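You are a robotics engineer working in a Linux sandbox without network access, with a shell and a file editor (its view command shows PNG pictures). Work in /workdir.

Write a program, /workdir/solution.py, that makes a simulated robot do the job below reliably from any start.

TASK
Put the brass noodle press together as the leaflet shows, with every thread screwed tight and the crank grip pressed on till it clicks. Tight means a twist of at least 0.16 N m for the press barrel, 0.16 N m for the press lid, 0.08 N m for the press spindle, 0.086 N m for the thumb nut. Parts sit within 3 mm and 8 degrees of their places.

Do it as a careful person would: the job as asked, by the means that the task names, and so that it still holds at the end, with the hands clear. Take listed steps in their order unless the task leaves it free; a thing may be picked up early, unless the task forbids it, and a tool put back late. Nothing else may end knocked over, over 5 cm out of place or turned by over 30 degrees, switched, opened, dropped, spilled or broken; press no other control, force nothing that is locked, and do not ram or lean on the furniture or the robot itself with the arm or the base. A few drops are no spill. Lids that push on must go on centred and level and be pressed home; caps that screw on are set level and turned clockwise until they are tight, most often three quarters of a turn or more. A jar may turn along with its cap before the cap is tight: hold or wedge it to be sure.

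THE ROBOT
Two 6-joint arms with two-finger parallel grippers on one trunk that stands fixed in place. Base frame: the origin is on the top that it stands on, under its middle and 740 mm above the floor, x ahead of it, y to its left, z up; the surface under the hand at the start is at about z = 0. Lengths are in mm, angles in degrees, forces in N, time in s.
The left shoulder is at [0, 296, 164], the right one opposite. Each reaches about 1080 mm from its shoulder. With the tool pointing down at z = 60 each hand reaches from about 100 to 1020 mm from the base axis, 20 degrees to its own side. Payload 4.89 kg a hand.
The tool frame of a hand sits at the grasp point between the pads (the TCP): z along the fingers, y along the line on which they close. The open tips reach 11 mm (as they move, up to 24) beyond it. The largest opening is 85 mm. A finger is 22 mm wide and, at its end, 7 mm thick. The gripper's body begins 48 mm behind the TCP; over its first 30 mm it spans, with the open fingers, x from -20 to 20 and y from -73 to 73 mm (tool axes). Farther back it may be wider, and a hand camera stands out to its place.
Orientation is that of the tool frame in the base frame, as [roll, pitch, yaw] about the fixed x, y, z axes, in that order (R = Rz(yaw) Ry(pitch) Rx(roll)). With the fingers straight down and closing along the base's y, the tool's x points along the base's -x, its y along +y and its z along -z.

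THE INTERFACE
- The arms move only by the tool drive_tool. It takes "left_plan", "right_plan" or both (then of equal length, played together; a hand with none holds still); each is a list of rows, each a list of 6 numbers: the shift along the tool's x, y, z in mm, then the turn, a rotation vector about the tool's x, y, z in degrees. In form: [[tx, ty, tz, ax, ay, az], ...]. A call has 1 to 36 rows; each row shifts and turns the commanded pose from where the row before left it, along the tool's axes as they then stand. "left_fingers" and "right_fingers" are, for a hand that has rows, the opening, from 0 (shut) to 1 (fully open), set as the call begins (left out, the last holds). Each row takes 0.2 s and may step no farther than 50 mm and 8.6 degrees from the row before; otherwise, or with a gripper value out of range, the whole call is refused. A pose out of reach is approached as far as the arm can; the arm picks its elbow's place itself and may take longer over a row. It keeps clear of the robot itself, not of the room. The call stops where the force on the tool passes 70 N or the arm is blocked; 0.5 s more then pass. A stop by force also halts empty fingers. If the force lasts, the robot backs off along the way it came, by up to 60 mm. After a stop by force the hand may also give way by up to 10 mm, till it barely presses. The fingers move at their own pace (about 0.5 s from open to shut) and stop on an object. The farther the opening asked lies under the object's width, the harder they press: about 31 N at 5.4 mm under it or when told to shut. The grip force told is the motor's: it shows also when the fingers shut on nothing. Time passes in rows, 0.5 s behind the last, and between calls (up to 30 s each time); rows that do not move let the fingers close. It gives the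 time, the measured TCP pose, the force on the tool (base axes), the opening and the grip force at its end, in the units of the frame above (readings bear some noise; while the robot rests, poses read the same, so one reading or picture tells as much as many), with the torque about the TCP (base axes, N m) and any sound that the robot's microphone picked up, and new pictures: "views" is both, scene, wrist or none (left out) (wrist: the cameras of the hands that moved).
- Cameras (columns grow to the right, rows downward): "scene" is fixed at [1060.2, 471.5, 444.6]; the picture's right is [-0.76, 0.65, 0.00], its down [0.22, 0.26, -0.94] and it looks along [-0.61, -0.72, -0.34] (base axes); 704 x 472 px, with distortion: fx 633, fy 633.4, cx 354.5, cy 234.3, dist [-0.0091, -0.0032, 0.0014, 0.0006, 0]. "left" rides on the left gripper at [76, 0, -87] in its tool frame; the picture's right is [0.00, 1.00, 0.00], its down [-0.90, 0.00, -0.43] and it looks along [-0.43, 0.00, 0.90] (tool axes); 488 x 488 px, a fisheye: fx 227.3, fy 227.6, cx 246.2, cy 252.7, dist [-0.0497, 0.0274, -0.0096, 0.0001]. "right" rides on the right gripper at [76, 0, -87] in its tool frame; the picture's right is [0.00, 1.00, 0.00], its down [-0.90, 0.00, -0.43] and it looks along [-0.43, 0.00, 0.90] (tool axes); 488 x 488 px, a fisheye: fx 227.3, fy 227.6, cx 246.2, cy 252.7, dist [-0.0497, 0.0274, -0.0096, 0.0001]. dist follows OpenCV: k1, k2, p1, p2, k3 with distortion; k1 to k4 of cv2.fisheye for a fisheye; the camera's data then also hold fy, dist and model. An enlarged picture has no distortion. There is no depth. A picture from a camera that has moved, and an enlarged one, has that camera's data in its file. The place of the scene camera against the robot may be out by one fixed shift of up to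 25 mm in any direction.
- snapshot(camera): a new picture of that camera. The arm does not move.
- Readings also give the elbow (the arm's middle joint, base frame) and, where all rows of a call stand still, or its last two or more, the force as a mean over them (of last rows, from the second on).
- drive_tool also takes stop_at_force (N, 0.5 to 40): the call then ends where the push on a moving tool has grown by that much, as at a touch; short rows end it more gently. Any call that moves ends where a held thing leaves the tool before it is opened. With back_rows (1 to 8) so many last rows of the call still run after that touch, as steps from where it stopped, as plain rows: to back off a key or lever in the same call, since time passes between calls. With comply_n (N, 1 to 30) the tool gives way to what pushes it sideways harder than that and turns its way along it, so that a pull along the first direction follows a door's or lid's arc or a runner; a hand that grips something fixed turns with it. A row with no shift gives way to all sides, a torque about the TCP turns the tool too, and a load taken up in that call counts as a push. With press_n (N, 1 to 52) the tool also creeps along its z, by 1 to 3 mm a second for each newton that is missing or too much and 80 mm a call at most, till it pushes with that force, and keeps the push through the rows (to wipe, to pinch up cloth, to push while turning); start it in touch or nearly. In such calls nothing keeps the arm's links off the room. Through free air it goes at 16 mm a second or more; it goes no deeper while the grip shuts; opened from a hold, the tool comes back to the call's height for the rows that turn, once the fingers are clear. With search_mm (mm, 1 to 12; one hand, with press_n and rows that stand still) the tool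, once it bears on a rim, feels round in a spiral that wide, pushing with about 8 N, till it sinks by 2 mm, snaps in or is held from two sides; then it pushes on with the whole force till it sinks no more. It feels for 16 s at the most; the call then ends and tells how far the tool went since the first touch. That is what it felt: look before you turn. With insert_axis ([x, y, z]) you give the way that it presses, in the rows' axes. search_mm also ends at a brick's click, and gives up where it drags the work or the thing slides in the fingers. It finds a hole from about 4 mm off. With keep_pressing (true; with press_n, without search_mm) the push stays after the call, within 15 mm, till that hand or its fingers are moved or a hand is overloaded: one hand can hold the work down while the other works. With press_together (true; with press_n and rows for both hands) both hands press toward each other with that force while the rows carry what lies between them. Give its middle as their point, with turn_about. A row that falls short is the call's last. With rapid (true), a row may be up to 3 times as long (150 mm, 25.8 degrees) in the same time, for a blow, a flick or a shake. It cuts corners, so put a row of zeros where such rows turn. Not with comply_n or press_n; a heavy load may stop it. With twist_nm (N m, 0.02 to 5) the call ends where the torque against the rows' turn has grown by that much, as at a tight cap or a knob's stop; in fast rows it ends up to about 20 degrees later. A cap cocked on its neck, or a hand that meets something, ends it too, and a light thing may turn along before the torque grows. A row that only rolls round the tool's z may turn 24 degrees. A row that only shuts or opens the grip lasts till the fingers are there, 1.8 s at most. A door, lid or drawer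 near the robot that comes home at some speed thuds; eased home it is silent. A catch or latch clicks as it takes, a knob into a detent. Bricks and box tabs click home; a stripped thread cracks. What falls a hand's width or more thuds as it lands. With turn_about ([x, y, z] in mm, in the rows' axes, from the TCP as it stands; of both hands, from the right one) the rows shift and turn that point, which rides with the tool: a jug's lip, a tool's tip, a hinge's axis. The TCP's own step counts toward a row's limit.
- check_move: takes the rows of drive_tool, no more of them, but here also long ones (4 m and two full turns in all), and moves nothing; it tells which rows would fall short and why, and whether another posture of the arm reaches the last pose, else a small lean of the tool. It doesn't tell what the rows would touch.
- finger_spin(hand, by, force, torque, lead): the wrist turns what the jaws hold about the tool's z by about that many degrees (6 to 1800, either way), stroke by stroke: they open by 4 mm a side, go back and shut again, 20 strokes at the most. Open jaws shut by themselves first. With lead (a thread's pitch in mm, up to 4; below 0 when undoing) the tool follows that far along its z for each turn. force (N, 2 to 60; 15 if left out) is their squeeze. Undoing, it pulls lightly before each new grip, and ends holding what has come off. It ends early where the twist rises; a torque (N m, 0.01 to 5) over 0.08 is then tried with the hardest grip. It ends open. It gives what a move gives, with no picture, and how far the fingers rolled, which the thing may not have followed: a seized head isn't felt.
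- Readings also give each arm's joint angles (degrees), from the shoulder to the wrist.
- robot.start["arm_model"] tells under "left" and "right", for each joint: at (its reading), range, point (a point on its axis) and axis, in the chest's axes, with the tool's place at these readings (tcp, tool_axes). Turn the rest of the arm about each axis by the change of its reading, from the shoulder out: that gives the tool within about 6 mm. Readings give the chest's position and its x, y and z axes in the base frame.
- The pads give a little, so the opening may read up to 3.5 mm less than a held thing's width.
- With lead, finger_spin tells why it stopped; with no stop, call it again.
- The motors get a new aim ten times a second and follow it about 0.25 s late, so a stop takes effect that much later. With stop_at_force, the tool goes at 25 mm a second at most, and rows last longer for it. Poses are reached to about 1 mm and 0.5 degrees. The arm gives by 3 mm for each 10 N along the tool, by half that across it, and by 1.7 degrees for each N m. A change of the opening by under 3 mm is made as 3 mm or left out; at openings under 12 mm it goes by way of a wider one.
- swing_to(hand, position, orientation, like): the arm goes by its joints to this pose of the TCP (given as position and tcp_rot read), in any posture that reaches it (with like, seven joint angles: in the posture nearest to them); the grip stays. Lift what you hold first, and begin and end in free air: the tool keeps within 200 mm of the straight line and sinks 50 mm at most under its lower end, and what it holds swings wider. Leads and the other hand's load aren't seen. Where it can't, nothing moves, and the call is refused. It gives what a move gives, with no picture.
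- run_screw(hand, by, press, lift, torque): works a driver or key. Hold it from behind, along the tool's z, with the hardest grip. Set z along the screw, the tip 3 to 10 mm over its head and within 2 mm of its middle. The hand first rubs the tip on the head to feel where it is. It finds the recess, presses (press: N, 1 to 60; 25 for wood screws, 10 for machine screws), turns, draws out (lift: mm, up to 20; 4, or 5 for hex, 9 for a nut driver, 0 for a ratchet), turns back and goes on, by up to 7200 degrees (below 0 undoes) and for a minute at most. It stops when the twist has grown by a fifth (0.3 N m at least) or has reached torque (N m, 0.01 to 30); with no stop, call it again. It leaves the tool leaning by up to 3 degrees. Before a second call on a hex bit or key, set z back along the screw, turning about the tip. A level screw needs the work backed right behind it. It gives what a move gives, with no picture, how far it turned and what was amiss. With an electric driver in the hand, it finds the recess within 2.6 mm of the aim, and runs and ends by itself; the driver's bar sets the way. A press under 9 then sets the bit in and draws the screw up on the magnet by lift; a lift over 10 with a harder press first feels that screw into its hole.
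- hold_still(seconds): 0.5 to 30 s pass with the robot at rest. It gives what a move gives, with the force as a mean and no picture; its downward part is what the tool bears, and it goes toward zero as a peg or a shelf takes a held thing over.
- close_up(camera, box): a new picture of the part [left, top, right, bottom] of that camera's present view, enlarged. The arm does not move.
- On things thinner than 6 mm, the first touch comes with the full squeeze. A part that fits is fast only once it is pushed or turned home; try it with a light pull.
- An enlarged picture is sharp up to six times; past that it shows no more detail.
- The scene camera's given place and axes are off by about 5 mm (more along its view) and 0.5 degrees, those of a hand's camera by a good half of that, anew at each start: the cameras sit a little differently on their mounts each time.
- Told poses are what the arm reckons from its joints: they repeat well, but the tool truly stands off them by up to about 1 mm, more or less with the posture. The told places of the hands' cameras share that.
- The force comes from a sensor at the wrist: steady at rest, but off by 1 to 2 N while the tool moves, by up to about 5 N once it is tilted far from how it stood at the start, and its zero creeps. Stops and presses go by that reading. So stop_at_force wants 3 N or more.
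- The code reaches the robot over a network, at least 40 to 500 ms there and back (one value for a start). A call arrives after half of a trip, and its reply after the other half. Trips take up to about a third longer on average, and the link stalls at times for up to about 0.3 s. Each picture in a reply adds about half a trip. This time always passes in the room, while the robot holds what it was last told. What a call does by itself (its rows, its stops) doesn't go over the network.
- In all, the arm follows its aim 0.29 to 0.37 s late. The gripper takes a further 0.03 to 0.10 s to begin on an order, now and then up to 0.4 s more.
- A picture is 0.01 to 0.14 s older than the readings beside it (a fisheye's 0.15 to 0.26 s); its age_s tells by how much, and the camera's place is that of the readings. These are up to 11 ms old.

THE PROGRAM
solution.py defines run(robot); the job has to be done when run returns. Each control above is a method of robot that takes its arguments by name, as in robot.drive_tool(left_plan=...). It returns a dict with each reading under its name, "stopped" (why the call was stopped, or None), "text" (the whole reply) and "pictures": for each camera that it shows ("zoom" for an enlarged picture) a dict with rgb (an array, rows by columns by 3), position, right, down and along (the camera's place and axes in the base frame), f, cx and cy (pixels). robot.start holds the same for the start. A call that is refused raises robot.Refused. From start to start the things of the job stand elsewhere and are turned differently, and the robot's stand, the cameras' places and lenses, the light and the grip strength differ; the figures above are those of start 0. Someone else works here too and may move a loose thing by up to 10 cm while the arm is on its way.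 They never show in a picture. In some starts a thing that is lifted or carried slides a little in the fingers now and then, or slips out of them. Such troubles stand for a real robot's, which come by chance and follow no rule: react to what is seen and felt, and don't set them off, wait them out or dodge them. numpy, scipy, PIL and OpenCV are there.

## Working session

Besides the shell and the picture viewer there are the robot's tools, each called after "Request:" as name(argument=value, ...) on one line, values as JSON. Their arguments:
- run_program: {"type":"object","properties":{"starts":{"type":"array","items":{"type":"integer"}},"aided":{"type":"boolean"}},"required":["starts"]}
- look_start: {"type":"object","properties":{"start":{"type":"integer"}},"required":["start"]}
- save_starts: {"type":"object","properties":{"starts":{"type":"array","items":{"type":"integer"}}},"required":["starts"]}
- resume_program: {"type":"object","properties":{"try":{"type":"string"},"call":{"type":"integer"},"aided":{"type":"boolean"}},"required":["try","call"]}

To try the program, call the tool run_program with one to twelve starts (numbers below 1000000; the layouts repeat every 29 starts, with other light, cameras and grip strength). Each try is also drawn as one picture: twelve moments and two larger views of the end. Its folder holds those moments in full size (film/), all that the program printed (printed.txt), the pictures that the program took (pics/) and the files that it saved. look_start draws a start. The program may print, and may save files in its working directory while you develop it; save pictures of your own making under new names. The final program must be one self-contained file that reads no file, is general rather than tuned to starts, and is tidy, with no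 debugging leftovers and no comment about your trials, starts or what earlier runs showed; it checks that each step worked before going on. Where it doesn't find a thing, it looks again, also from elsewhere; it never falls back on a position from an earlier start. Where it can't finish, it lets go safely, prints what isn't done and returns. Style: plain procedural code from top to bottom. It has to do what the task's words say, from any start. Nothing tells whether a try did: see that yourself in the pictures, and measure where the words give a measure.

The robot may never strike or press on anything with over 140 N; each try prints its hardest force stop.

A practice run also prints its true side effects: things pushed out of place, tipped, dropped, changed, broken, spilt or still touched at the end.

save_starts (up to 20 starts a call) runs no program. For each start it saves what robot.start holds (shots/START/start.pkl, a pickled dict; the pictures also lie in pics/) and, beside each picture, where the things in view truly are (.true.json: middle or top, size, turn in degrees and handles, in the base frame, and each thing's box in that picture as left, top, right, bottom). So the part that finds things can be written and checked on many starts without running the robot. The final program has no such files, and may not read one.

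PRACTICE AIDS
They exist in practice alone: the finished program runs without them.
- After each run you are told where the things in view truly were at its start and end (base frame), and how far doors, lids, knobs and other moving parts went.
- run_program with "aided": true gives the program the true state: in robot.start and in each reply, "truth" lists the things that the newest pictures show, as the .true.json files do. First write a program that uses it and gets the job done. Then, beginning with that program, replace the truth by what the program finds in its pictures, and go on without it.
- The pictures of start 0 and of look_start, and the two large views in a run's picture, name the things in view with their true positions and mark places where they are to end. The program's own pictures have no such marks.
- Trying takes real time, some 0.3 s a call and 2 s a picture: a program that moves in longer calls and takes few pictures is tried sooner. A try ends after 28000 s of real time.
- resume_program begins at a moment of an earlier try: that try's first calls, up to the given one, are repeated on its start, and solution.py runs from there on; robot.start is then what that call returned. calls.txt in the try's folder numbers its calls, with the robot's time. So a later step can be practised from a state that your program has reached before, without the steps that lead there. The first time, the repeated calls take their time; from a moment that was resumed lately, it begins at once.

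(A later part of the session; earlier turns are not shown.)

```bash
cd /workdir; cat src/c2_find.py src/c3_see.py
```

```text
# ---------------------------------------------------------------- finding things in wide views

def greenness(view):
    """Per pixel: 1 on the board's felt, -1 off it, 0 where it is too dark to tell."""
    if 'green' not in view:
        r, g, b = np.moveaxis(cv2.GaussianBlur(view['rgb'].astype(np.float32), (0, 0), 0.8), 2, 0)
        total = r + g + b
        green = (2 * g - r - b > 0.065 * total) & (g - r > -0.025 * total)
        view['green'] = (np.where(green, 1, -1) * (total > 100)).astype(np.float32)
    return view['green']


def flat_grid(xs, ys, z):
    x, y = np.meshgrid(xs, ys, indexing='ij')
    return np.dstack([x, y, 0 * x + z])


def find_board(views):
    """The middle and the yaw, but for half a turn, of the rectangle that takes in the most green; or None."""
    best, steps = (0.45, None), np.arange(-700.0, 701, 8)
    grid = flat_grid(steps, steps, BOARD_TOP)
    for yaw in np.arange(0, 180, 2.0):
        points = grid @ spun(yaw).T + [550, 0, 0]
        votes = np.array([sample(greenness(view), pixels(view, points)) for view in views])
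        green = np.maximum(votes, 0).sum(axis=0) / np.maximum(abs(votes).sum(axis=0), 1)
        cover = cv2.blur(green, tuple(int(n) for n in BOARD_HALF[::-1] / 4), borderType=cv2.BORDER_CONSTANT)
        if cover.max() > best[0]:
            best = (cover.max(), (points.reshape(-1, 3)[cover.argmax()] * [1, 1, 0], yaw))
    return best[1]


def in_sight(view, points):
    """Whether these points lie well inside the hand camera's picture and clear of the gripper."""
    tool = view['fingers'][1]
    rays = points - view['position']
    rays /= np.linalg.norm(rays, axis=-1, keepdims=True)
    x, y, z = np.moveaxis(rays @ tool, -1, 0)
    behind_hand = (x < -1.5 * z) | ((x < -0.56 * z) & (abs(y) > 0.3 * z))
    return (rays @ view['axes'][:, 2] > 0.4) & (rays[..., 2] < -0.55) & ~behind_hand


def tint_of(view, points):
    """Mean colour at these points against the felt's: logarithms of red over green, blue over green, and green."""
    felt = np.median(view['rgb'][greenness(view) > 0], axis=0) if (greenness(view) > 0).any() else 100.0
    r, g, b = np.moveaxis(np.log((sample(view['rgb'], pixels(view, points)).mean(axis=-2) + 8) / (felt + 8)), -1, 0)
    return np.stack([r - g, b - g, g], -1)


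def sketch(name):
    """For a search from afar: points and directions of a standing part's top edges, and points within them."""
    shape = SHAPES[name]
    if name == 'crank':
        edges = [(np.add(a, t * np.subtract(b, a)), np.subtract(b, a) / np.linalg.norm(np.subtract(b, a)))
                 for a, b in shape['lines'] for t in np.linspace(0.2, 0.8, 2 + int(abs(b[0] - a[0]) / 12))]
        within = [(x, 0, 9) for x in (-8, 10, 25, 40, 55, 69)]
    else:
        edges = [(radius * level(a) + height * UP, level(a + 90)) for radius, height in shape['rings'][:2]
                 for a in np.linspace(0, 360, int(4 + radius), endpoint=False)]
        radius, height = shape['rings'][0]
        within = [0.65 * radius * level(a) + height * UP for a in range(0, 360, 60)]
    return np.array([e[0] for e in edges]), np.array([e[1] for e in edges]), np.array(within, float)


def likely_poses(name, view):
    """Poses on the board or close beside it at which a wide view shows something like the part, the best first."""
    middle, yaw = world['board']
    grid = flat_grid(*(np.arange(-half - 45, half + 46, 2.5) for half in BOARD_HALF), BOARD_TOP)
    grid[(abs(grid[..., :2]) > BOARD_HALF + 2).any(axis=2), 2] = 0
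    feet, (points, ways, within) = middle + grid @ spun(yaw).T, sketch(name)
    scores, turns = np.zeros(feet.shape[:2]), np.zeros(feet.shape[:2])
    for turn in np.arange(yaw, yaw + 360, 6 if name == 'crank' else 360):
        axes = spun(turn)
        cells = np.argwhere(np.ones(scores.shape, bool))
        for point in within @ axes.T:
            tops = feet[tuple(cells.T)] + point
            cells = cells[in_sight(view, tops) & (sample(greenness(view), pixels(view, tops)) < 0.5)]
        if len(cells):
            cells = tuple(cells.T)
            at, normals = traced(view, (feet[cells], axes), points, ways)
            odd = (tint_of(view, feet[cells][:, None] + within @ axes.T) - SHAPES[name]['tint']) / [0.15, 0.25, 0.6]
            score = agreement(sample(edges_of(view, 1.0), at), normals).mean(axis=1)
            score *= 0.25 + 0.75 * np.exp(-0.5 * (odd ** 2).sum(axis=1))
            turns[cells] = np.where(score > scores[cells], turn, turns[cells])
            scores[cells] = np.maximum(score, scores[cells])
    peaks = np.argwhere((scores == ndimage.maximum_filter(scores, 9)) & (scores > 0.3))
    return [(feet[i, j], spun(turns[i, j]), scores[i, j]) for i, j in sorted(peaks, key=lambda p: -scores[tuple(p)])]


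def fit_border(views, images, rim, middle, yaw, stages):
    """Place and yaw at which the images step up most across a rim, given as (point, way inward), and that step.
    Each stage tries shifts up to so far, in steps so long, and seven turns of so many degrees either way."""
    points, inward = (np.array([edge[k] for edge in rim], float) for k in (0, 1))
    for far, step, turn in stages:
        steps = np.arange(-far, far + 1, step)
        spots, tries = flat_grid(steps, steps, 0).reshape(-1, 1, 3) + middle, []
        for angle in yaw + turn * np.arange(-7, 8):
            inner, outer = (spots + (points + s * (1.5 + 0.7 * step) * inward) @ spun(angle).T for s in (1, -1))
            scores = sum((np.clip(sample(image, pixels(view, inner)) - sample(image, pixels(view, outer)), 0, 1)
                          * in_sight(view, outer)).mean(axis=1) for view, image in zip(views, images))
            tries.append((spots[scores.argmax(), 0], angle, scores.max()))
        middle, yaw, score = max(tries, key=lambda t: t[2])
    return middle, yaw, score


def true_up_board(views):
    """Fit the felt's border closely, and turn the board's frame so that its wooden holders lie where they belong."""
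    (x, y), z = BOARD_HALF, BOARD_TOP
    rim = [((t * x, s * y, z), (0, -s, 0)) for s in (-1, 1) for t in np.linspace(-0.95, 0.95, 16)]
    rim += [((s * x, t * y, z), (-s, 0, 0)) for s in (-1, 1) for t in np.linspace(-0.9, 0.9, 8)]
    images = [greenness(view) / 2 for view in views]
    middle, yaw, _ = fit_border(views, images, rim, *world['board'], [(24, 4, 0.7), (4, 1, 0.15)])
    holders = [(130 + a, 70 + b, 40) for a in (-10, 10) for b in (-10, 10)]
    holders += [(a, b, 20) for a in (173, 223) for b in (-93, -67)]
    green = {}
    for angle in (yaw, yaw + 180):
        points = middle + np.array(holders) @ spun(angle).T
        votes = np.concatenate([sample(greenness(v), pixels(v, points))[in_sight(v, points)] for v in views])
        green[angle] = votes.sum() / (len(votes) + 1)
    world['board'] = (middle, wrap(min(green, key=green.get)))


def find_leaflet(views):
    """Fit the lower part of the leaflet's pale face against the wood round it. Gives whether it showed."""
    slope = np.array([0, 148, 258]) / np.hypot(148, 258)
    rim = [((x, -97, 5), slope) for x in np.linspace(-200, 200, 12)]
    rim += [((side * 210, -97, 5) + s * slope, (-side, 0, 0)) for side in (-1, 1) for s in np.linspace(8, 120, 6)]
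    images = [np.float32(3.3 * np.log((view['rgb'][..., 2] + 8.0) / (view['rgb'][..., 0] + 8.0))) for view in views]
    middle, yaw = world['board']
    middle, yaw, score = fit_border(views, images, rim, middle + 320 * level(yaw + 90), yaw, [(100, 5, 2.5), (8, 1, 0.5)])
    log('leaflet', middle, yaw, score)
    if score > 0.5:
        world['leaflet'] = leaflet_points(middle, yaw)
    return score > 0.5


# ---------------------------------------------------------------- looking

def part_zoom(robot, name, pose, margin):
    balls = balls_of(name, pose)
    view = view_from(*measured())
    middle = (balls[:, :3].min(axis=0) + balls[:, :3].max(axis=0)) / 2
    across = np.linalg.norm(pixels(view, balls[:, :3]) - pixels(view, middle), axis=1).max() / scale_of(view, middle)
    return zoom(robot, middle, across + 6 + margin)


def clear_enough(name, share):
    return share > SHAPES[name].get('sure', 0.5)


def see_loose(robot, name, pose, reach, any_level=False):
    """Look closely for a part within this reach of a pose, at its height or on any level that it may stand on.
    Gives its pose and the share of its outline that shows."""
    (foot, axes), (middle, yaw) = pose, world['board']
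    over = (abs((foot - middle) @ spun(yaw))[:2] - BOARD_HALF).max()
    levels = [BOARD_TOP] * int(over < 15) + [0.0] * int(over > -15) + [CRANK_REST] * int(name == 'crank')
    levels = [z for z in levels if any_level or abs(z - foot[2]) < 2.5] or [foot[2]]
    view, lean = part_zoom(robot, name, pose, reach), 1.0 if lean_of(axes) > 2 else 0.0
    ray = foot + axes @ SHAPES[name]['pivot'] - view['position']
    span = [reach, reach, 0.5, lean, lean, min(reach, 6) * (name == 'crank')]
    fits = [locate(name, (foot + ray * (z - foot[2]) / ray[2], axes), [view], span) for z in levels]
    pose, share = max(fits, key=lambda fit: fit[1])
    log('loose', name, pose[0].round(1), round(share, 2), miss(name, pose))
    return pose, share


def in_hand(name, pose, share):
    """How a part at this pose lies in the hand: its pose in the tool frame and the hand's tilt that sets it upright."""
    place, tool = measured()
    axes = tool.T @ pose[1]
    tilt = np.degrees(np.arctan2(axes[0, 2], -axes[2, 2]))
    return dict(name=name, pose=(tool.T @ (pose[0] - place), axes), share=share, tilt=tilt if abs(tilt) > 2.5 else 0.0)


def pose_of(held):
    place, tool = measured()
    return place + tool @ held['pose'][0], tool @ held['pose'][1]


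def see_taken(robot, name):
    """How the part lies in the fingers that have just shut on it."""
    foot, axes = places[name]
    if name != 'crank':
        closing = measured()[1][:, 1]
        ahead = np.cross(closing, axes[:, 2]) / np.linalg.norm(np.cross(closing, axes[:, 2]))
        axes = np.column_stack([ahead, np.cross(axes[:, 2], ahead), axes[:, 2]])
    view = part_zoom(robot, name, (foot, axes), 4)
    loose, sunk = (6.0, 1.0) if lean_of(axes) > 2 else (SHAPES[name].get('wobble', 0.4), 0.3)
    pose, share = locate(name, (foot, axes), [view], [1.5, 1.5, sunk, loose, loose, 2.0 * (name == 'crank')])
    log('taken', name, round(share, 2), 'lean', round(lean_of(pose[1]), 1), 'in tool', in_hand(name, pose, 0)['pose'][0].round(2))
    if share < 0.4:
        pose = (foot, axes)
    held = in_hand(name, pose, share)
    if name == 'spindle':
        held['square'] = yaw_of(locate('square', pose, [view], [0.3, 0.3, 0.3, 0, 0, 45])[0][1]) - angles_of()[0]
    return held


def see_held(robot, held):
    """Measure the carried part again, as it may have slid."""
    name, pose = held['name'], pose_of(held)
    view, loose = part_zoom(robot, name, pose, 6), SHAPES[name].get('wobble', 0.4)
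    fits = [settle(name, pose, [view], [0.7, 0.3, 1, loose / 3, 1.5, 0.5 * (name == 'crank')])]
    for span in ([1, 0.5, 6, loose, 9, 0.5], [5, 1, 12, loose, 18, 0.5]):
        if max(share for _, share in fits) < (0.85 if len(fits) == 1 else 0.7) * held['share']:
            fits.append(locate(name, pose, [view], span))
    found, share = max(fits, key=lambda fit: fit[1])
    d = (found[0] - pose[0]) @ pose[1]
    log('SLID' if np.linalg.norm(d) > 1.5 or share < 0.5 else 'held', name, d.round(1), 'lean', round(lean_of(found[1]), 1), round(share, 2), len(fits))
    if share > 0.4:
        held.update(in_hand(name, found, held['share']))


def see_on_press(robot, name):
    """Look at the part's seat from two sides. Notes where the part stands there, and gives whether it does."""
    part, target = PARTS[name], world['target']
    top = max([post[3] for other in fitted for post in posts_of(other)] + [part['stop'] + part['bulk'][-1][1]])
    pose = (np.r_[target[:2], part['home']], spun(world['crank yaw'] if name == 'crank' else 0))
    heading, views = heading_of(target), []
    for side in (-90, 90) if angles_of()[0] < heading else (90, -90):
        travel(robot, np.r_[target[:2], top + 45], heading + side, opening=85, rest=1)
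        views.append(part_zoom(robot, name, pose, 8))
    shape, droop = 'stem' if name == 'piston' else name, 9 if name == 'crank' else 1
    found, share = locate(shape, pose, views, [3, 3, 3, 1, droop, 5 * (name == 'crank')])
    if share < 0.48:
        half = (part['rim'] - part['home']) / 2
        found, share = locate(name, (pose[0] + half * UP, pose[1]), views, [6, 6, half + 4, 9, 9, 0])
    log('on press', name, (found[0] - pose[0]).round(2), 'lean', round(lean_of(found[1]), 1), round(share, 2))
    places.pop(name, None)
    if share < 0.48:
        return False
    places[name] = found
    if name == 'spindle':
        world['square'] = yaw_of(locate('square', found, views, [0.3, 0.3, 0.3, 0, 0, 45])[0][1])
    return True


def see_pin(robot):
    """Measure the crank's pin from two sides and make it the target."""
    pose = (np.r_[places['nut'][0][:2], PARTS['crank']['home']], spun(yaw_of(places['crank'][1])))
    pin = np.array([CRANK_ARM, 0, 31])
    world['target'] = pose[0] + pose[1] @ pin
    heading, views = heading_of(world['target']), []
    for side in (-90, 90) if angles_of()[0] < heading else (90, -90):
        travel(robot, world['target'] + 45 * UP, heading + side, opening=85, rest=1)
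        views.append(zoom(robot, world['target'] - 12 * UP, 32))
    for turn in (6, 45):
        found, share = locate('pin', pose, views, [1, 1, 1, 1, 1, turn])
        log('pin', (found[0] + found[1] @ pin).round(1), round(share, 2), round(yaw_of(found[1]), 1))
        if share > 0.5:
            places['crank'], world['target'] = found, found[0] + found[1] @ pin
            break


def viewpoints():
    """Poses (place, yaw, tilt) high over the board that the arm can take up with room to spare."""
    (middle, board_yaw), posts, shape, poses = world['board'], obstacles(), hand_balls(85), []
    for along in (-260, -130, 0, 130, 260):
        eye = middle + along * level(board_yaw) + 357 * UP
        for turn, tilt in [(turn, tilt) for turn in (0, 90, 180, 270) for tilt in (0, 25)]:
            yaw = heading_of(eye) + wrap(board_yaw + turn - heading_of(eye))
            axes = facing(yaw, tilt)
            place = eye - axes @ world['mount'][0]
            _, heading, spare = arm_balls(place, axes)
            clear = post_gaps(np.c_[place + shape[:, :3] @ axes.T, shape[:, 3]], posts).min()
            if min(spare, clear, leaflet_gap(place, axes, shape)) > 12 and abs(yaw - heading) < 150:
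                poses.append((place, yaw, tilt))
    return poses


def claimed(name, pose, view):
    """Whether another thing stands at this pose or between it and the camera."""
    top = pose[0] + pose[1] @ SHAPES[name]['pivot']
    sight = np.array([(*(top + s * (view['position'] - top)), 0) for s in np.linspace(0, 0.5, 30)])
    posts = obstacles(name)
    return post_gaps(sight, posts[posts[:, 2] > 6]).min() < -2


def survey(robot, near=None):
    """Look over the board from one viewpoint after another till all parts are found, first round this point.
    Gives the best guess for each part that was looked for, as (pose, share)."""
    middle, yaw = world['board']
    cells = np.vstack([flat_grid(np.linspace(-390, 390, 27), np.linspace(-195, 195, 14), z).reshape(-1, 3)
                       for z in (BOARD_TOP, 90)]) @ spun(yaw).T + middle
    need = np.ones(len(cells))
    if near is not None:
        need = 0.03 + np.exp(-0.5 * (np.linalg.norm((cells - near)[:, :2], axis=1) / 90) ** 2)
    rise_to(robot, 265)
    poses, guessed = viewpoints(), {}
    views = [view_from(place, facing(yaw, tilt)) for place, yaw, tilt in poses]
    seen = [in_sight(view, cells) * (300 / np.linalg.norm(cells - view['position'], axis=1)).clip(0, 1) ** 2
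            for view in views]
    for _ in range(min(7, len(poses))):
        if all(name in places for name in ORDER):
            break
        best = int(np.argmax([need @ cover for cover in seen]))
        need *= 1 - 0.9 * seen.pop(best)
        travel(robot, *poses.pop(best), opening=85, rest=1)
        view = snap(robot)
        for name in [name for name in ORDER if name not in places]:
            guesses = [pose[:2] for pose in likely_poses(name, view) if not claimed(name, pose, view)][:3]
            rest = middle + spun(yaw) @ [160, -80, CRANK_REST]
            if name == 'crank' and in_sight(view, rest + np.outer([-10, 75], level(yaw))).all():
                guesses.insert(0, (rest, spun(yaw)))
            for guess in guesses:
                pose, share = see_loose(robot, name, guess, 9, any_level=True)
                if share > guessed.get(name, (None, 0.3))[1]:
                    guessed[name] = (pose, share)
                if clear_enough(name, share):
                    places[name] = pose
                    break
    log('SURVEY' if any(n not in places for n in ORDER) else 'survey', 'missing', [n for n in ORDER if n not in places])
    return guessed


def see_fallen(robot, name, pose):
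    """Measure a part from two viewpoints, as it may have come to lean on something. Notes its pose if it shows."""
    balls, usable = balls_of(name, pose)[:, :3], []
    for place, yaw, tilt in viewpoints():
        view = view_from(place, facing(yaw, tilt))
        if in_sight(view, balls).all() and not claimed(name, pose, view):
            ray = view['position'] - pose[0]
            usable.append((ray / np.linalg.norm(ray) ** 3, (place, yaw, tilt)))
    if len(usable) < 2:
        return
    views = []
    for _, viewpoint in max(combinations(usable, 2), key=lambda pair: np.linalg.norm(np.cross(pair[0][0], pair[1][0]))):
        travel(robot, *viewpoint, opening=85, rest=1)
        views.append(part_zoom(robot, name, pose, 12))
    upright = (pose[0], spun(yaw_of(pose[1])))
    straight_up = locate(name, upright, views, [8, 8, 14, 0, 0, 6 * (name == 'crank')])
    leaning = locate(name, upright, views, [8, 8, 14, 6, 15, 6] if name == 'crank' else [8, 8, 14, 15, 15, 0])
    found, share = leaning if leaning[1] > straight_up[1] + 0.05 and lean_of(leaning[0][1]) > 2.5 else straight_up
    log('FALLEN', name, found[0].round(1), 'lean', round(lean_of(found[1]), 1), round(straight_up[1], 2), round(leaning[1], 2), miss(name, found))
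    if clear_enough(name, share):
        places[name] = found


def calibrate(sightings):
    """Put the camera's mount right so that all sightings of the stand's plate, as (view, middle), agree."""
    def misses(guess):
        turn, rows = Rotation.from_rotvec(guess[3:6], degrees=True).as_matrix(), [guess[:3] / 3, guess[3:6] / 0.3]
        for view, plate in sightings:
            tool, ray = view['fingers'][1], plate - view['position']
            off = view['position'] + tool @ (guess[:3] + turn @ tool.T @ ray) - np.r_[guess[6:], STAND_PLATE]
            rows.append((off - 0.7 * ray * (off @ ray) / (ray @ ray)) / 0.15)
        return np.concatenate(rows)

    result = optimize.least_squares(misses, np.r_[np.zeros(6), sightings[-1][1][:2]], loss='soft_l1', f_scale=3)
    log('calibrate', result.x.round(2), (0.15 * abs(result.fun[6:]).max()).round(2), len(sightings))
    world['mount'] = (world['mount'][0] + result.x[:3], Rotation.from_rotvec(result.x[3:6], degrees=True).as_matrix())
    world['target'] = np.r_[result.x[6:], 0]
    places['stand'] = (world['target'], np.eye(3))


def look_around(robot):
    """Find the board, the stand, the leaflet and the parts, and measure the hand camera on the way."""
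    pictures = robot.start['pictures']
    views = [dict(picture, axes=camera_axes(picture)) for picture in pictures.values()]
    board = find_board(views)
    hand, other = ('left', 'right') if board and board[0][1] > 0 else ('right', 'left')
    (place, tool), camera = measured(hand), pictures[hand]
    world.update(hand=hand, mount=(tool.T @ (camera['position'] - place), np.eye(3)),
                 lens=dict(camera, axes=tool.T @ camera_axes(camera), size=len(camera['rgb'])))
    move(robot, np.r_[aim[other][0][:2], max(360, aim[other][0][2])], 0, hand=other)
    move(robot, world['base'][other] * [1, 1, 0] + [390, 0, 360], 0, hand=other)
    rise_to(robot, 330)
    for y in (-300, -50, 200):
        if board is None:
            move(robot, [500, y, 400], 0, rest=1)
            views.append(snap(robot))
            board = find_board(views)
    if board is None:
        return False
    world['board'], stand, reach = board, board[0], [40, 40, 12]
    heading, sightings, views = heading_of(stand), [], []
    for height, turn in ((300, 0), (200, 120), (120, 120), (120, 0), (120, -120), (200, -120)):
        if height < 200 and not sightings:
            return False
        move(robot, np.r_[(stand - 70 * (height > 250) * level(heading))[:2], height], heading + turn, rest=1)
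        view = zoom(robot, stand + STAND_PLATE * UP, 42 + reach[0])
        pose, share = locate('stand', (stand, np.eye(3)), [view], [*reach, 0, 0, 0])
        log('stand', pose[0].round(1), round(share, 2))
        if share > 0.6:
            sightings.append((view, pose[0] + STAND_PLATE * UP))
            stand, reach = pose[0], [16, 16, 4]
        if height >= 200:
            views.append(snap(robot))
    if len(sightings) < 4:
        return False
    calibrate(sightings)
    views = [view_of(view) for view in views]
    true_up_board(views)
    log('board', world['board'])
    if not find_leaflet(views):
        move(robot, np.r_[world['board'][0][:2], 330], heading + wrap(world['board'][1] - 90 - heading), rest=1)
        find_leaflet(views + [snap(robot)])
    survey(robot)
    return True
```

```bash
cd /workdir; cat src/d_job.py
```

```text
# ---------------------------------------------------------------- taking a part

def grasp_point(name, tilt):
    """Where the part's foot is to lie in the tool frame, with the hand so tilted against the part."""
    part = PARTS[name]
    pinch = np.array([-np.clip(0.3 * tilt, -8, 8), 0, tip_reach(part['width'])])
    on_part = [10.0 * (name == 'crank'), 0, part['tips'] if abs(tilt) < 10 else part['low']]
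    return pinch - on_part @ facing(0, tilt)


def grasp_place(name, pose, yaw, tilt):
    """Where the TCP is to stand to take a part at this pose."""
    return pose[0] - facing(yaw, tilt) @ grasp_point(name, tilt - lean_toward(pose[1], yaw))


def grasp_choices(name, tilts, tried):
    """Ways to take the part, as (cost, yaw, tilt, opening). Yaws that have been tried in vain cost more."""
    part, foot, posts, choices = PARTS[name], places[name][0], obstacles(name), []
    for tilt in tilts:
        around = heading_of(foot + 120 * np.sin(np.radians(tilt)) * level(90 * side_of(world['hand'])))
        yaws = around + np.arange(-150, 151, 15.0)
        if name == 'crank':
            yaws = [around + np.clip(wrap(yaw_of(places[name][1]) - around), -171, 171)]
        for yaw in yaws:
            place, axes = grasp_place(name, places[name], yaw, tilt), facing(yaw, tilt)
            arm, heading, spare = arm_balls(place, axes)
            eye = place + axes @ world['mount'][0] + 40 * UP
            sight = np.array([(*(eye + s * (foot + 10 * UP - eye)), 6) for s in np.linspace(0.2, 0.85, 8)])
            hidden = post_gaps(sight, posts).min() < 0
            room = leaflet_gap(place, axes, hand_balls(85))
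            cost = (0.2 * tilt + 15 * (tilt > 0) + 0.01 * abs(yaw - heading) + 6 * hidden + 2 * max(0, 10 - room)
                    + 10 * max(0, 15 - spare) + 10 * max(0, 15 - post_gaps(arm, posts).min())
                    + abs(lean_toward(places[name][1], yaw + 90)) + 5 * sum(abs(wrap(yaw - t)) < 40 for t in tried))
            for margin in (8.0, 5.0, 3.0):
                opening = part['width'] + 2 * margin
                shape = hand_balls(opening)
                gap = post_gaps(np.c_[place + shape[:, :3] @ axes.T, shape[:, 3]], posts).min()
                tight = 0.3 * max(0, 15 - gap) + 8 * max(0, 4 - gap) + 1.5 * (8 - margin)
                choices.append((cost + tight, yaw, tilt, opening))
    return choices


def best_grasp(name, tried):
    choices = grasp_choices(name, [0], tried)
    if min(choices)[0] > 15 and name != 'crank' and places[name][0][2] < STAND_PLATE - 10:
        choices += grasp_choices(name, [15, 25, 35, 45], tried)
    return min(choices)[1:]


def holding(name):
    return abs(reading('width') - PARTS[name]['width']) < 4 and reading('gripper_force') > 5


def pick(robot, name, tried):
    """Look at the part from close by and take it. Gives how it lies in the hand, or None."""
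    part, expected = PARTS[name], places[name]
    yaw, tilt, opening = best_grasp(name, tried)
    hover = (part['bulk'][-1][1] - part['tips'] + 25) * UP
    travel(robot, grasp_place(name, expected, yaw, tilt) + hover, yaw, tilt, opening=opening, rest=1)
    tried.append(yaw)
    pose, share = see_loose(robot, name, places.pop(name), 12)
    if not clear_enough(name, share):
        return None
    places[name] = pose
    if np.linalg.norm(pose[0] - expected[0]) > 4:
        log('MOVED', name, (pose[0] - expected[0]).round(1))
        tried.pop()
        return None
    if name == 'crank':
        yaw += np.clip(wrap(yaw_of(pose[1]) - yaw), -3, 3)
    target = grasp_place(name, pose, yaw, tilt)
    move(robot, target + hover - 15 * UP, yaw, tilt)
    if shift(robot, target, step=5, rest=1, stop_at_force=5):
        pose, share = see_loose(robot, name, pose, 4)
        if clear_enough(name, share):
            places[name] = pose
            off = (grasp_place(name, pose, yaw, tilt) - measured()[0]) * [1, 1, 0]
            log('centre', name, 'yaw', round(yaw), 'tilt', tilt, 'opening', opening, off.round(2))
                shift(robot, aim[world['hand']][0] + off)
            set_fingers(robot, 0)
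            if holding(name):
                tried.pop()
                return see_taken(robot, name)
            set_fingers(robot, opening)
    log('NO GRIP', name, state['stopped'], reading('width'))
    shift(robot, target + hover, step=15)
    return None


def free_spot(name):
    """The nearest free place on the board where the part can be taken from straight above."""
    middle, yaw = world['board']
    radius = PARTS[name]['bulk'][0][0] if name != 'crank' else CRANK_ARM + 10
    grid = flat_grid(np.arange(-320, 321, 20), np.arange(-130, 131, 20), BOARD_TOP).reshape(-1, 3)
    spots = middle + grid @ spun(yaw).T
    gaps = post_gaps(np.c_[spots, np.full(len(spots), radius)], obstacles(name)).min(axis=1)
    free, costs = gaps >= min(10, gaps.max()), []
    for spot, gap in zip(spots[free], gaps[free]):
        axes = facing(heading_of(spot) + 90 * side_of(world['hand']))
        place = spot - axes @ grasp_point(name, 0)
        room = leaflet_gap(place, axes, hand_balls(85))
        far = max(0, 40 - arm_balls(place, axes)[2])
        costs.append(np.linalg.norm(spot - places[name][0]) + 30 * max(0, 14 - room) + 8 * max(0, 40 - gap) + 30 * far)
    return spots[free][np.argmin(costs)]


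def put_down(robot, held):
    """Stand the held part on a free place of the board."""
    name, part, yaw = held['name'], PARTS[held['name']], angles_of()[0]
    target = free_spot(name) - facing(yaw, held['tilt']) @ held['pose'][0]
    travel(robot, target + 12 * UP, yaw, held['tilt'], held)
    if holding(name):
        shift(robot, target - 8 * UP, step=2, stop_at_force=3)
    if not holding(name):
        log('LOST', name, 'putting down', measured()[0].round())
        places.pop(name)
        return
    rise(robot, 0.8)
    foot, axes = pose_of(held)
    places[name] = (np.r_[foot[:2], BOARD_TOP], spun(yaw_of(axes)))
    set_fingers(robot, part['width'] + 12)
    rise(robot, part['bulk'][-1][1] - part['tips'] + 25, step=15)


# ---------------------------------------------------------------- setting it on the press

def start_yaw(held):
    """The hand's yaw for setting the part on: wound back for a thread, and so that the crank lies along the board."""
    heading, board_yaw = heading_of(world['target']), world['board'][1]
    if held['name'] == 'crank':
        return heading + np.clip(wrap(world['crank yaw'] - heading), -171, 171)
    if held['name'] == 'spindle':
        return heading + 150 - (heading + 150 + held['square'] - board_yaw) % 90
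    return heading + (150 if 'pitch' in PARTS[held['name']] else 0)


def carry(robot, held, yaw):
    """Bring the held part over its seat: low across the board, then up beside the press."""
    name = held['name']
    target = np.r_[world['target'][:2], PARTS[name]['rim'] + 12] - facing(yaw, held['tilt']) @ held['pose'][0]
    start = aim[world['hand']][0]
    away = np.linalg.norm((start - target)[:2])
    if away > 200:
        beside = np.r_[target[:2] + (start - target)[:2] * 160 / away, start[2] + 10]
        posts = obstacles(name)
        near = np.linalg.norm(posts[:, :2] - beside[:2], axis=1) < posts[:, 2] + 70
        beside[2] += max(posts[near, 3], default=BOARD_TOP) - pose_of(held)[0][2]
        if not travel(robot, beside, angles_of()[0], held['tilt'], held):
            return False
    return travel(robot, target, yaw, held['tilt'], held, rest=1)


def insert(robot, held, yaw):
    """Lower the part into its seat, feeling for it where it lands on a rim. Gives whether it went in."""
    name, part, hand = held['name'], PARTS[held['name']], world['hand']
    axes = facing(yaw, held['tilt'])
    above = np.r_[world['target'][:2], part['rim'] + 3.5]
    if not move(robot, above - axes @ held['pose'][0], yaw, held['tilt'], step=3, rest=1, stop_at_force=4):
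        return False
    off = pose_of(held)[0] - above
    way = [aim[hand][0]]
    for height, step in ((part['rim'] - 4, 1.5), (part['stop'] + 5, 4.0), (part['stop'] - 2, 1.2)):
        place = aim[hand][0] - np.r_[0.7 * off[:2], off[2]] + (max(height, part['stop'] - 2) - above[2]) * UP
        if place[2] < way[-1][2]:
            way += straight(way[-1], place, step)
    follow(robot, [(place, axes) for place in way[1:]], stop_at_force=4)
    for options in (dict(press_n=7), dict(press_n=8, search_mm=3)):
        log('down', name, (pose_of(held)[0] - np.r_[above[:2], part['stop']]).round(2), reading('wrist_force'))
        if pose_of(held)[0][2] < part['stop'] + 1.2 or not holding(name):
            break
        follow(robot, [aim[hand]] * 5, insert_axis=[float(v) for v in -axes[2]], **options)
        if part['stop'] + 3 < pose_of(held)[0][2] < part['rim'] - 3:
            rise(robot, part['stop'] - 2 - pose_of(held)[0][2], step=2, stop_at_force=5)
    return holding(name) and pose_of(held)[0][2] < part['stop'] + 2.2


def set_on(robot, held):
    """Carry the part to the press and seat it. Where it won't go in, it is stood on the board again."""
    name, yaw = held['name'], start_yaw(held)
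    for turn in (0, 3, -3):
        if carry(robot, held, yaw + turn) and holding(name):
            see_held(robot, held)
            if insert(robot, held, yaw + turn):
                return True
            log('NOT IN', name, (pose_of(held)[0] - np.r_[world['target'][:2], PARTS[name]['stop']]).round(1))
            if holding(name):
                rise(robot, PARTS[name]['rim'] + 12 - pose_of(held)[0][2], step=5)
        if not holding(name):
            log('LOST', name, measured()[0].round(), 'foot', pose_of(held)[0].round(), state['stopped'])
            places.pop(name)
            return False
    put_down(robot, held)
    return False


# ---------------------------------------------------------------- making it fast

def turn_down(robot, held, angle, step, **options):
    """Turn the held part clockwise about its own axis, following its thread.
    Gives the angle turned and whether it ran free."""
    (place, yaw, tilt), local = stance(), held['pose'][0]
    foot = place + facing(yaw, tilt) @ local
    if tilt or abs(local[0]) > 2:
        step = min(step, 8.4)
    count = max(1, int(np.ceil(abs(angle) / step)))
    poses = []
    for turned in np.arange(1, count + 1) * angle / count:
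        axes = facing(yaw - turned, tilt)
        poses.append((foot - axes @ local - PARTS[held['name']]['pitch'] * turned / 360 * UP, axes))
    free = follow(robot, poses, **options)
    return yaw - angles_of()[0], free


def regrip(robot, name, turned):
    """Wind the wrist back with open fingers and take the seated part from straight above."""
    part, yaw = PARTS[name], heading_of(world['target']) + 150
    foot = np.r_[world['target'][:2], max(part['stop'] - part['pitch'] * turned / 360, part['home'])]
    set_fingers(robot, part['width'] + 9)
    move(robot, foot - facing(yaw) @ grasp_point(name, 0), yaw, step=10)
    zero = reading('wrist_torque')[2]
    set_fingers(robot, 0)
    return dict(name=name, tilt=0.0, pose=(grasp_point(name, 0), facing(0).T), zero=zero)


def screw_home(robot, name, held):
    """Screw the part down stroke by stroke, then tighten it in small steps, reading the twist at rest.
    A part that isn't held stands in its seat, and its height tells how far it has been turned at the most."""
    part = PARTS[name]
    total, turned = 360 * part['turns'], 0.0
    if held is None:
        turned = 360 * (part['stop'] + 0.7 - places[name][0][2]) / part['pitch']
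    for _ in range(int(total / 280) + 7):
        held = held or regrip(robot, name, turned)
        if not holding(name):
            return False
        room, free, done = angles_of()[0] - heading_of(world['target']) + 150, True, 0.0
        if turned < total - 100:
            angle = min(room if held['tilt'] == 0 else 90, total - 70 - turned)
            done, free = turn_down(robot, held, angle, 23.9, twist_nm=0.1)
            turned, room = turned + done, room - done
        if free and turned >= total - 100 and room > 20:
            done, free = turn_down(robot, held, room, 5.0, twist_nm=0.08)
            turned, room = turned + done, room - done
        log('stroke', name, round(turned), free, pose_of(held)[0].round(1), reading('wrist_force'), reading('wrist_torque')[2], reading('width'))
        if not free and turned < total - 250:
            log('COCKED', name, round(turned), state['stopped'])
            turned += turn_down(robot, held, -min(done + 15, 60), 8.0)[0]
            room = -90
        while not free and room > -10:
            done, _ = turn_down(robot, held, 2.0, 2.0)
            turned, room = turned + done, room - done
            log('  creep', round(turned), reading('wrist_torque')[2], held.get('zero'))
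            if reading('wrist_torque')[2] - held.get('zero', 0.0) >= part['twist']:
                return True
        held = None
    return False


def let_go(robot, name):
    """Open the fingers and draw them up off the part."""
    part = PARTS[name]
    if reading('width') < part['width'] + 4:
        set_fingers(robot, part['width'] + (4 if name == 'piston' else 10))
    top = max(part['stop'] + part['bulk'][-1][1], part['rim'] + 10 * (name == 'crank'))
    rise_to(robot, top + 50, step=10)


def press_grip(robot):
    """Push the grip home with the shut finger tips, harder if need be, till it clicks."""
    top = PARTS['grip']['stop'] + PARTS['grip']['bulk'][-1][1]
    over = np.r_[world['target'][:2], top + tip_reach(0) + 12]
    for force in (27, 36, 45):
        move(robot, over, angles_of()[0], opening=0, rest=3)
        if rise(robot, -18, step=2, stop_at_force=4):
            break
        follow(robot, [aim[world['hand']]] * 10, press_n=force)
        log('pressed', force, measured()[0].round(1), world['clicked'])
        if world['clicked']:
            break
    rise_to(robot, over[2] + 15, step=15)
    return world['clicked']


# ---------------------------------------------------------------- the job

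def seated(name, height):
    """Whether the part was last seen straight on its seat, no higher than this."""
    if name not in places:
        return False
    foot, axes = places[name]
    return (np.linalg.norm((foot - world['target'])[:2]) < 3 and PARTS[name]['home'] - 3 < foot[2] < height
            and lean_of(axes) < (10 if name == 'crank' else 5))


def search(robot, name):
    """Look for a part that has gone from its place or from the fingers, first round the hand."""
    near = measured()[0]
    rise_to(robot, 265)
    if np.linalg.norm((near - world['target'])[:2]) < 90 and see_on_press(robot, name):
        return True
    guessed = survey(robot, near)
    if name in guessed:
        see_fallen(robot, name, guessed[name][0])
    return name in places


def fit_part(robot, name):
    """Fetch one part, set it on and make it fast, starting over where a step didn't work."""
    part, tried = PARTS[name], []
    world['clicked'] = False
    for _ in range(12):
        if name not in places and not search(robot, name):
            return False
        held = None
        if not seated(name, part['stop'] + 2.5):
            held = pick(robot, name, tried)
            if held is not None and angles_of()[1] > 10:
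                put_down(robot, held)
                continue
            if held is None or not set_on(robot, held):
                continue
        fast = screw_home(robot, name, held) if 'pitch' in part else True
        let_go(robot, name)
        if name == 'grip':
            fast = press_grip(robot)
        see_on_press(robot, name)
        if fast and seated(name, part['home'] + 2.5):
            return True
        log('NOT FAST', name, fast, places.get(name, [None])[0])
    return False


def aim_at_next(robot, name):
    """Take the place of the next seat from the part that has just been fitted."""
    foot, axes = places[name]
    if name in ('barrel', 'lid', 'spindle'):
        world['target'] = foot + PARTS[name]['bulk'][-1][1] * axes[:, 2]
    if name == 'spindle':
        world['crank yaw'] = world['board'][1] + wrap(world['square'] - world['board'][1], 90)
    if name == 'nut':
        see_pin(robot)
    log('target', world['target'].round(2), world.get('crank yaw'))


def withdraw(robot):
    """Set down whatever is still held, and lift the open hand clear."""
    aim[world['hand']] = measured()
    if reading('gripper_force') > 5 and reading('width') > 5:
        rise(robot, 20 - measured()[0][2], step=5, stop_at_force=4)
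        set_fingers(robot, reading('width') + 10)
    rise_to(robot, 340, step=20)


def run(robot):
    read(robot.start)
    world['hand'] = 'right'
    world['base'] = {}
    for hand in ('left', 'right'):
        aim[hand] = measured(hand)
        world['base'][hand] = np.array(state['chest position']) + state['arm_model'][hand]['point'][0]
    try:
        if look_around(robot):
            for name in ORDER:
                if not fit_part(robot, name):
                    break
                fitted.append(name)
                aim_at_next(robot, name)
    except robot.Refused as refusal:
        print('A move was refused:', refusal)
    withdraw(robot)
    missing = [name for name in ORDER if name not in fitted]
    print('Not fitted: ' + ', '.join(missing) if missing else 'The press is assembled.')
```

```bash
cd /workdir; cat dev/aid.py dev/drop.py dev/lib.py dev/rec.py dev/ep.py dev/t_fall.py dev/sheet.py; for s in 0 1 7 8 9 11; do echo == $s; grep -h "drop" runs/021_start$s/log.txt; done
```

```text
# ================================================================ development aids
import pickle
RECORD = []
LOG = open('log.txt', 'w')


def log(*a):
    print('%.0f' % state.get('t', 0), *a, file=LOG, flush=True)
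    if str(a[0]).isupper():
        print('%.0f' % state.get('t', 0), *[str(x)[:150] for x in a])


def truth(name):
    for t in state.get('truth') or []:
        if t['name'].endswith(name):
            return t


def miss(name, pose):
    t = truth(name)
    if t is None:
        return None
    c = np.array(t['centre'], float)
    foot = np.r_[c[:2] - (31.3 * level(t['yaw'])[:2] if name == 'crank' else 0), t['foot_top_z'][0]]
    return 'err %s tilt %s' % ((pose[0] - foot).round(1), t['tilt'])


class Recorder:
    def __init__(self, robot):
        self.robot, self.start, self.Refused = robot, robot.start, robot.Refused
        self.tag = ''
        self.keep('start', {}, robot.start)

    def keep(self, method, kw, r):
        e = {k: v for k, v in r.items() if k != 'pictures'}
        e.update(method=method, kw=kw, tag=TAG[-1], pictures={})
        for k, c in (r.get('pictures') or {}).items():
            e['pictures'][k] = dict(c, rgb=cv2.imencode('.png', c['rgb'])[1].tobytes())
        RECORD.append(e)
        extra = [l for l in r['text'].split('\n') if not l.startswith(('t:', 'left_', 'right_', 'chest')) and 'joints allow' not in l]
        if method == 'drive_tool' and (r['stopped'] or extra):
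            print('%.0f' % r['t'], '   .', {k: v for k, v in kw.items() if 'plan' not in k}, ' / '.join(extra).replace('; the commanded pose now lies on the row\'s line, as far along as the tool got', '').replace(' (right hand)', '')[:300], file=LOG, flush=True)

    def __getattr__(self, method):
        def call(**kw):
            kw = {k: v for k, v in kw.items() if v is not None}
            r = getattr(self.robot, method)(**kw)
            self.keep(method, kw, r)
            return r
        return call


TAG = ['']


def tagged(fn):
    def wrapped(*a, **k):
        what = [x if isinstance(x, str) else x['name'] for x in a if isinstance(x, str) or (isinstance(x, dict) and 'name' in x)]
        TAG.append(' '.join([fn.__name__] + what))
        try:
            return fn(*a, **k)
        finally:
            TAG.pop()
    return wrapped


for _n in [n for n in list(globals()) if n.startswith('see_') or n in ('search', 'look_around', 'calibrate', 'survey')]:
    globals()[_n] = tagged(globals()[_n])
_run = run


def run(robot):
    try:
        _run(Recorder(robot))
    except Exception:
        import traceback
        print(traceback.format_exc(), file=LOG, flush=True)
        print('CRASH', traceback.format_exc()[-120:])
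    finally:
        pickle.dump(RECORD, open('record.pkl', 'wb'))
rng = np.random.default_rng()


def fit_part(robot, name):
    held = None
    for _ in range(4):
        if name in places and held is None:
            held = pick(robot, name, [])
    if held is None:
        return True
    middle, byaw = world['board']
    best = None
    for _ in range(60):
        spot = middle + spun(byaw) @ [rng.uniform(-240, 280), rng.uniform(-60, 70), BOARD_TOP]
        gap = post_gaps(np.r_[spot, 30][None], obstacles(name)).min()
        if best is None or gap > best[0]:
            best = (gap, spot)
    spot = best[1]
    tilt = rng.choice([15, 35, 55, 65, 75])
    yaw = heading_of(spot) + rng.uniform(-30, 30)
    height = rng.uniform(120, 210)
    rise(robot, 30)
    rise_to(robot, 200)
    travel(robot, spot + height * UP - facing(yaw, tilt) @ held['pose'][0], yaw, tilt, held, rest=1)
    set_fingers(robot, 85)
    places.pop(name)
    rise_to(robot, 265)
    poses = viewpoints()
    poses.sort(key=lambda p: np.linalg.norm((view_from(p[0], facing(*p[1:]))['position'] - spot)[:2]) + 3 * p[2])
    travel(robot, *poses[0], rest=5)
    TAG.append('drop ' + name)
    snap(robot)
    t = truth(name)
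    log('drop', name, tilt, round(height), t and (t['centre'], t['yaw'], t['tilt']))
    if t and t['centre'][2] > -5:
        c = np.array(t['centre'], float)
        zoom(robot, c, 60)
        if 400 < c[0] < 700 and np.linalg.norm((c - world['target'])[:2]) > 100:
            for side in (-70, 70):
                travel(robot, np.r_[c[:2], 125], heading_of(c) + side, rest=1)
                zoom(robot, c, 25 + PARTS[name]['bulk'][-1][1] / 2 + 20 * (name == 'crank'))
        places[name] = (np.r_[c[:2], 12], np.eye(3))
    TAG.pop()
    return True


def aim_at_next(robot, name):
    pass
import sys, os, glob, pickle, numpy as np, cv2
sys.path.insert(0,'/workdir/dev')
from rec import *; from sheet import sheet
def build(*files):
    G={}
    for f in files: exec(compile(open('/workdir/src/'+f).read(), f, 'exec'), G)
    return G
_cache={}
def shots(run):
    """picture entries with the readings that went before"""
    if run not in _cache:
        out=[]; st={}
        for i,e in enumerate(load(run)):
            st={**st, **{k:v for k,v in e.items() if k.startswith(('right_','left_','chest','arm_model','t'))and k not in('truth','tag','text')}}
            if e.get('pictures'): out.append(dict(st, i=i, tag=e['tag'], method=e['method'], truth=e.get('truth'), pictures=e['pictures']))
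        _cache[run]=out
    return _cache[run]
def vw(G,e,key=None):
    G['state'].update({k:v for k,v in e.items() if k!='pictures'}); G['world'].setdefault('hand','right')
    return G['view_of'](pic(e,key))
def draw(G,name,pose,view,col=(0,255,255),im=None):
    im=view['rgb'].copy() if im is None else im
    p,w=G['outline'](name,pose,view)
    if len(p):
        at,n=G['traced'](view,pose,p,w)
        for a in at: cv2.circle(im,(int(a[0]*16),int(a[1]*16)),14,col,-1,cv2.LINE_AA,4)
    return im

def lever0(G,run):
    e=shots(run)[0]; c=pic(e,'right'); G['state'].update({k:v for k,v in e.items() if k!='pictures'}); p,R=G['measured']('right')
    return R.T@(c['position']-p), np.eye(3)
import pickle, glob, numpy as np, cv2
def load(path):
    R = pickle.load(open(path + '/record.pkl', 'rb'))
    return R
def pic(e, key=None):
    c = dict(e['pictures'][key or list(e['pictures'])[0]])
    c['rgb'] = cv2.imdecode(np.frombuffer(c['rgb'], np.uint8), 1)
    return c
def tr(e, name):
    for t in e.get('truth') or []:
        if t['name'].endswith(name): return t
RUNS = sorted(glob.glob('/workdir/runs/01[67]_start*'))
import sys; sys.path.insert(0,'/workdir/dev')
from lib import *
run,t0,t1=sys.argv[1],float(sys.argv[2]),float(sys.argv[3]); name=sys.argv[4]
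R=load('/workdir/runs/'+run); st={'t':0}; ims=[];labs=[]
for i,e in enumerate(R):
    st.update({k:v for k,v in e.items() if k.startswith('right_') or k=='t'})
    if t0<=st['t']<=t1:
        t=tr(e,name)
        print(i,st['t'],e['method'][:5],e['tag'][:12],st['right_position'],st['right_width'],st['right_gripper_force'],st['right_wrist_force'],(e.get('stopped') or '')[30:60],'thud' in e['text'], t and (t['centre'],t['yaw'],t['tilt']))
        if e['pictures']: ims.append(pic(e)['rgb']); labs.append('%d %s'%(i,e['tag']))
if ims: sheet('/workdir/tmp/ep.png',ims[:12],4,300,labs[:12])
import sys,time; sys.path.insert(0,'/workdir/dev')
from lib import *
G=build('a_head.py','a2_shapes.py','b_motion.py','c1_fit.py','c2_find.py','c3_see.py','d_job.py'); G['log']=lambda *a:None
run='/workdir/runs/019_start30'
import re
txt=open(run+'/log.txt').read(); c=np.array(re.search(r'calibrate \[([^\]]*)\]',txt).group(1).split(),float)
e0,_=lever0(G,run); G['world']['mount']=(e0+c[:3],G['Rotation'].from_rotvec(c[3:6],degrees=True).as_matrix())
S={e['i']:e for e in shots(run)}
views=[vw(G,S[i]) for i in (221,223)]
pose=(np.array([631.1,-35.2,19.4]),G['spun'](86))
for span in ([8,8,14,0,0,6],[8,8,14,6,15,6]):
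    t=time.time(); f,s=G['locate']('crank',pose,views,span); print(f[0].round(1),G['lean_of'](f[1]).round(1),G['yaw_of'](f[1]).round(1),round(s,2),round(time.time()-t,1))
print(G['grasp_place']('crank',f,87,0), G['grasp_point']('crank',0), G['grasp_point']('piston',25))
for i in (223,226):
    f2,s=G['locate']('crank',f,[vw(G,S[i])],[4,4,.5,1,1,4]); print(f2[0].round(1),G['lean_of'](f2[1]).round(1),round(s,2))
f2,s=G['locate']('crank',f,[vw(G,S[229])],[1.5,1.5,1,6,6,2]); print(f2[0].round(1),G['lean_of'](f2[1]).round(1),round(s,2))
import cv2, numpy as np
def sheet(out, ims, cols, size=None, labels=None):
    L=[]
    for i,im in enumerate(ims):
        im=np.ascontiguousarray(im[:,:,::-1]) if im.ndim==3 else cv2.cvtColor(im,cv2.COLOR_GRAY2BGR)
        if size:
            s=size/max(im.shape[:2]); im=cv2.resize(im,None,fx=s,fy=s,interpolation=cv2.INTER_AREA if s<1 else cv2.INTER_CUBIC)
        if labels: cv2.putText(im,str(labels[i]),(4,14),0,0.45,(255,0,255),1)
        L.append(im)
    h=max(i.shape[0] for i in L); w=max(i.shape[1] for i in L)
    L=[cv2.copyMakeBorder(i,0,h-i.shape[0],0,w-i.shape[1],0) for i in L]
    while len(L)%cols: L.append(L[0]*0)
    cv2.imwrite(out,np.vstack([np.hstack(L[i:i+cols]) for i in range(0,len(L),cols)]))
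== 0
50 drop die 15 129 ([522.0, -326.0, 20.0], -97.0, 0)
75 drop barrel 15 205 ([597.0, -394.0, 55.0], -6.0, 0)
100 drop piston 75 121 ([674.0, -248.0, 42.0], -51.0, 0)
128 drop lid 15 170 ([613.0, -300.0, 26.0], -14.0, 0)
155 drop spindle 35 133 ([613.0, -14.0, 26.0], -111.0, 72)
181 drop crank 65 137 ([623.0, 63.0, 36.0], 80.0, 0)
207 drop nut 55 146 ([532.0, 19.0, 20.0], -92.0, 0)
232 drop grip 75 196 ([526.0, -289.0, 23.0], -97.0, 87)
== 1
46 drop die 35 173 ([508.0, -357.0, 20.0], 13.0, 0)
70 drop barrel 75 121 ([628.0, -364.0, 42.0], 95.0, 94)
96 drop piston 55 137 ([518.0, 3.0, 28.0], -127.0, 107)
123 drop lid 55 196 ([536.0, -260.0, 26.0], 49.0, 0)
148 drop spindle 15 160 ([640.0, 130.0, 25.0], 105.0, 90)
173 drop crank 75 194 ([564.0, 65.0, 43.0], 87.0, 23)
202 drop grip 65 202 ([569.0, -230.0, 29.0], 30.0, 67)
== 7
64 drop die 35 145 ([562.0, -369.0, 20.0], -22.0, 0)
97 drop barrel 75 201 ([614.0, -307.0, 42.0], 96.0, 94)
129 drop piston 75 181 ([533.0, -280.0, 42.0], -72.0, 0)
163 drop lid 75 128 ([546.0, -431.0, 26.0], -53.0, 180)
200 drop spindle 75 151 ([532.0, -316.0, 25.0], -82.0, 90)
237 drop crank 75 122 ([468.0, -349.0, 28.0], -40.0, 0)
271 drop nut 35 128 ([491.0, 54.0, 20.0], -7.0, 0)
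302 drop grip 15 174 ([546.0, -10.0, 23.0], 106.0, 86)
== 8
49 drop die 35 155 ([595.0, -365.0, 20.0], -169.0, 0)
76 drop barrel 75 172 ([1132.0, -444.0, -710.0], -18.0, 94)
95 drop piston 15 121 ([437.0, -354.0, 29.0], -149.0, 107)
122 drop lid 15 185 ([564.0, -11.0, 26.0], -154.0, 0)
151 drop spindle 35 128 ([596.0, -298.0, 25.0], 109.0, 90)
180 drop crank 65 128 ([499.0, -390.0, 28.0], 1.0, 0)
208 drop nut 55 128 ([473.0, -251.0, 20.0], 151.0, 180)
236 drop grip 65 171 ([553.0, -324.0, 23.0], 66.0, 86)
== 9
68 drop die 75 142 ([476.0, -323.0, 20.0], -57.0, 0)
102 drop barrel 65 174 ([713.0, -91.0, 55.0], 91.0, 0)
127 drop piston 75 163 ([547.0, -411.0, 42.0], -178.0, 0)
159 drop lid 35 140 ([605.0, -355.0, 26.0], -14.0, 0)
194 drop spindle 35 134 ([670.0, 146.0, 25.0], -147.0, 90)
225 drop crank 35 174 ([485.0, 124.0, 28.0], 57.0, 0)
257 drop nut 55 201 ([588.0, -278.0, 20.0], -74.0, 0)
289 drop grip 35 200 ([603.0, -16.0, 23.0], 58.0, 86)
== 11
53 drop die 15 180 ([493.0, -367.0, 20.0], -89.0, 0)
83 drop barrel 55 205 ([651.0, -401.0, 41.0], 101.0, 94)
114 drop lid 55 149 ([554.0, -306.0, 26.0], 22.0, 0)
144 drop spindle 65 201 ([606.0, 64.0, 27.0], -153.0, 106)
171 drop crank 75 187 ([609.0, -24.0, 32.0], 70.0, 6)
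197 drop nut 15 190 ([475.0, 77.0, 20.0], 54.0, 180)
227 drop grip 75 148 ([541.0, 88.0, 23.0], 66.0, 87)
```

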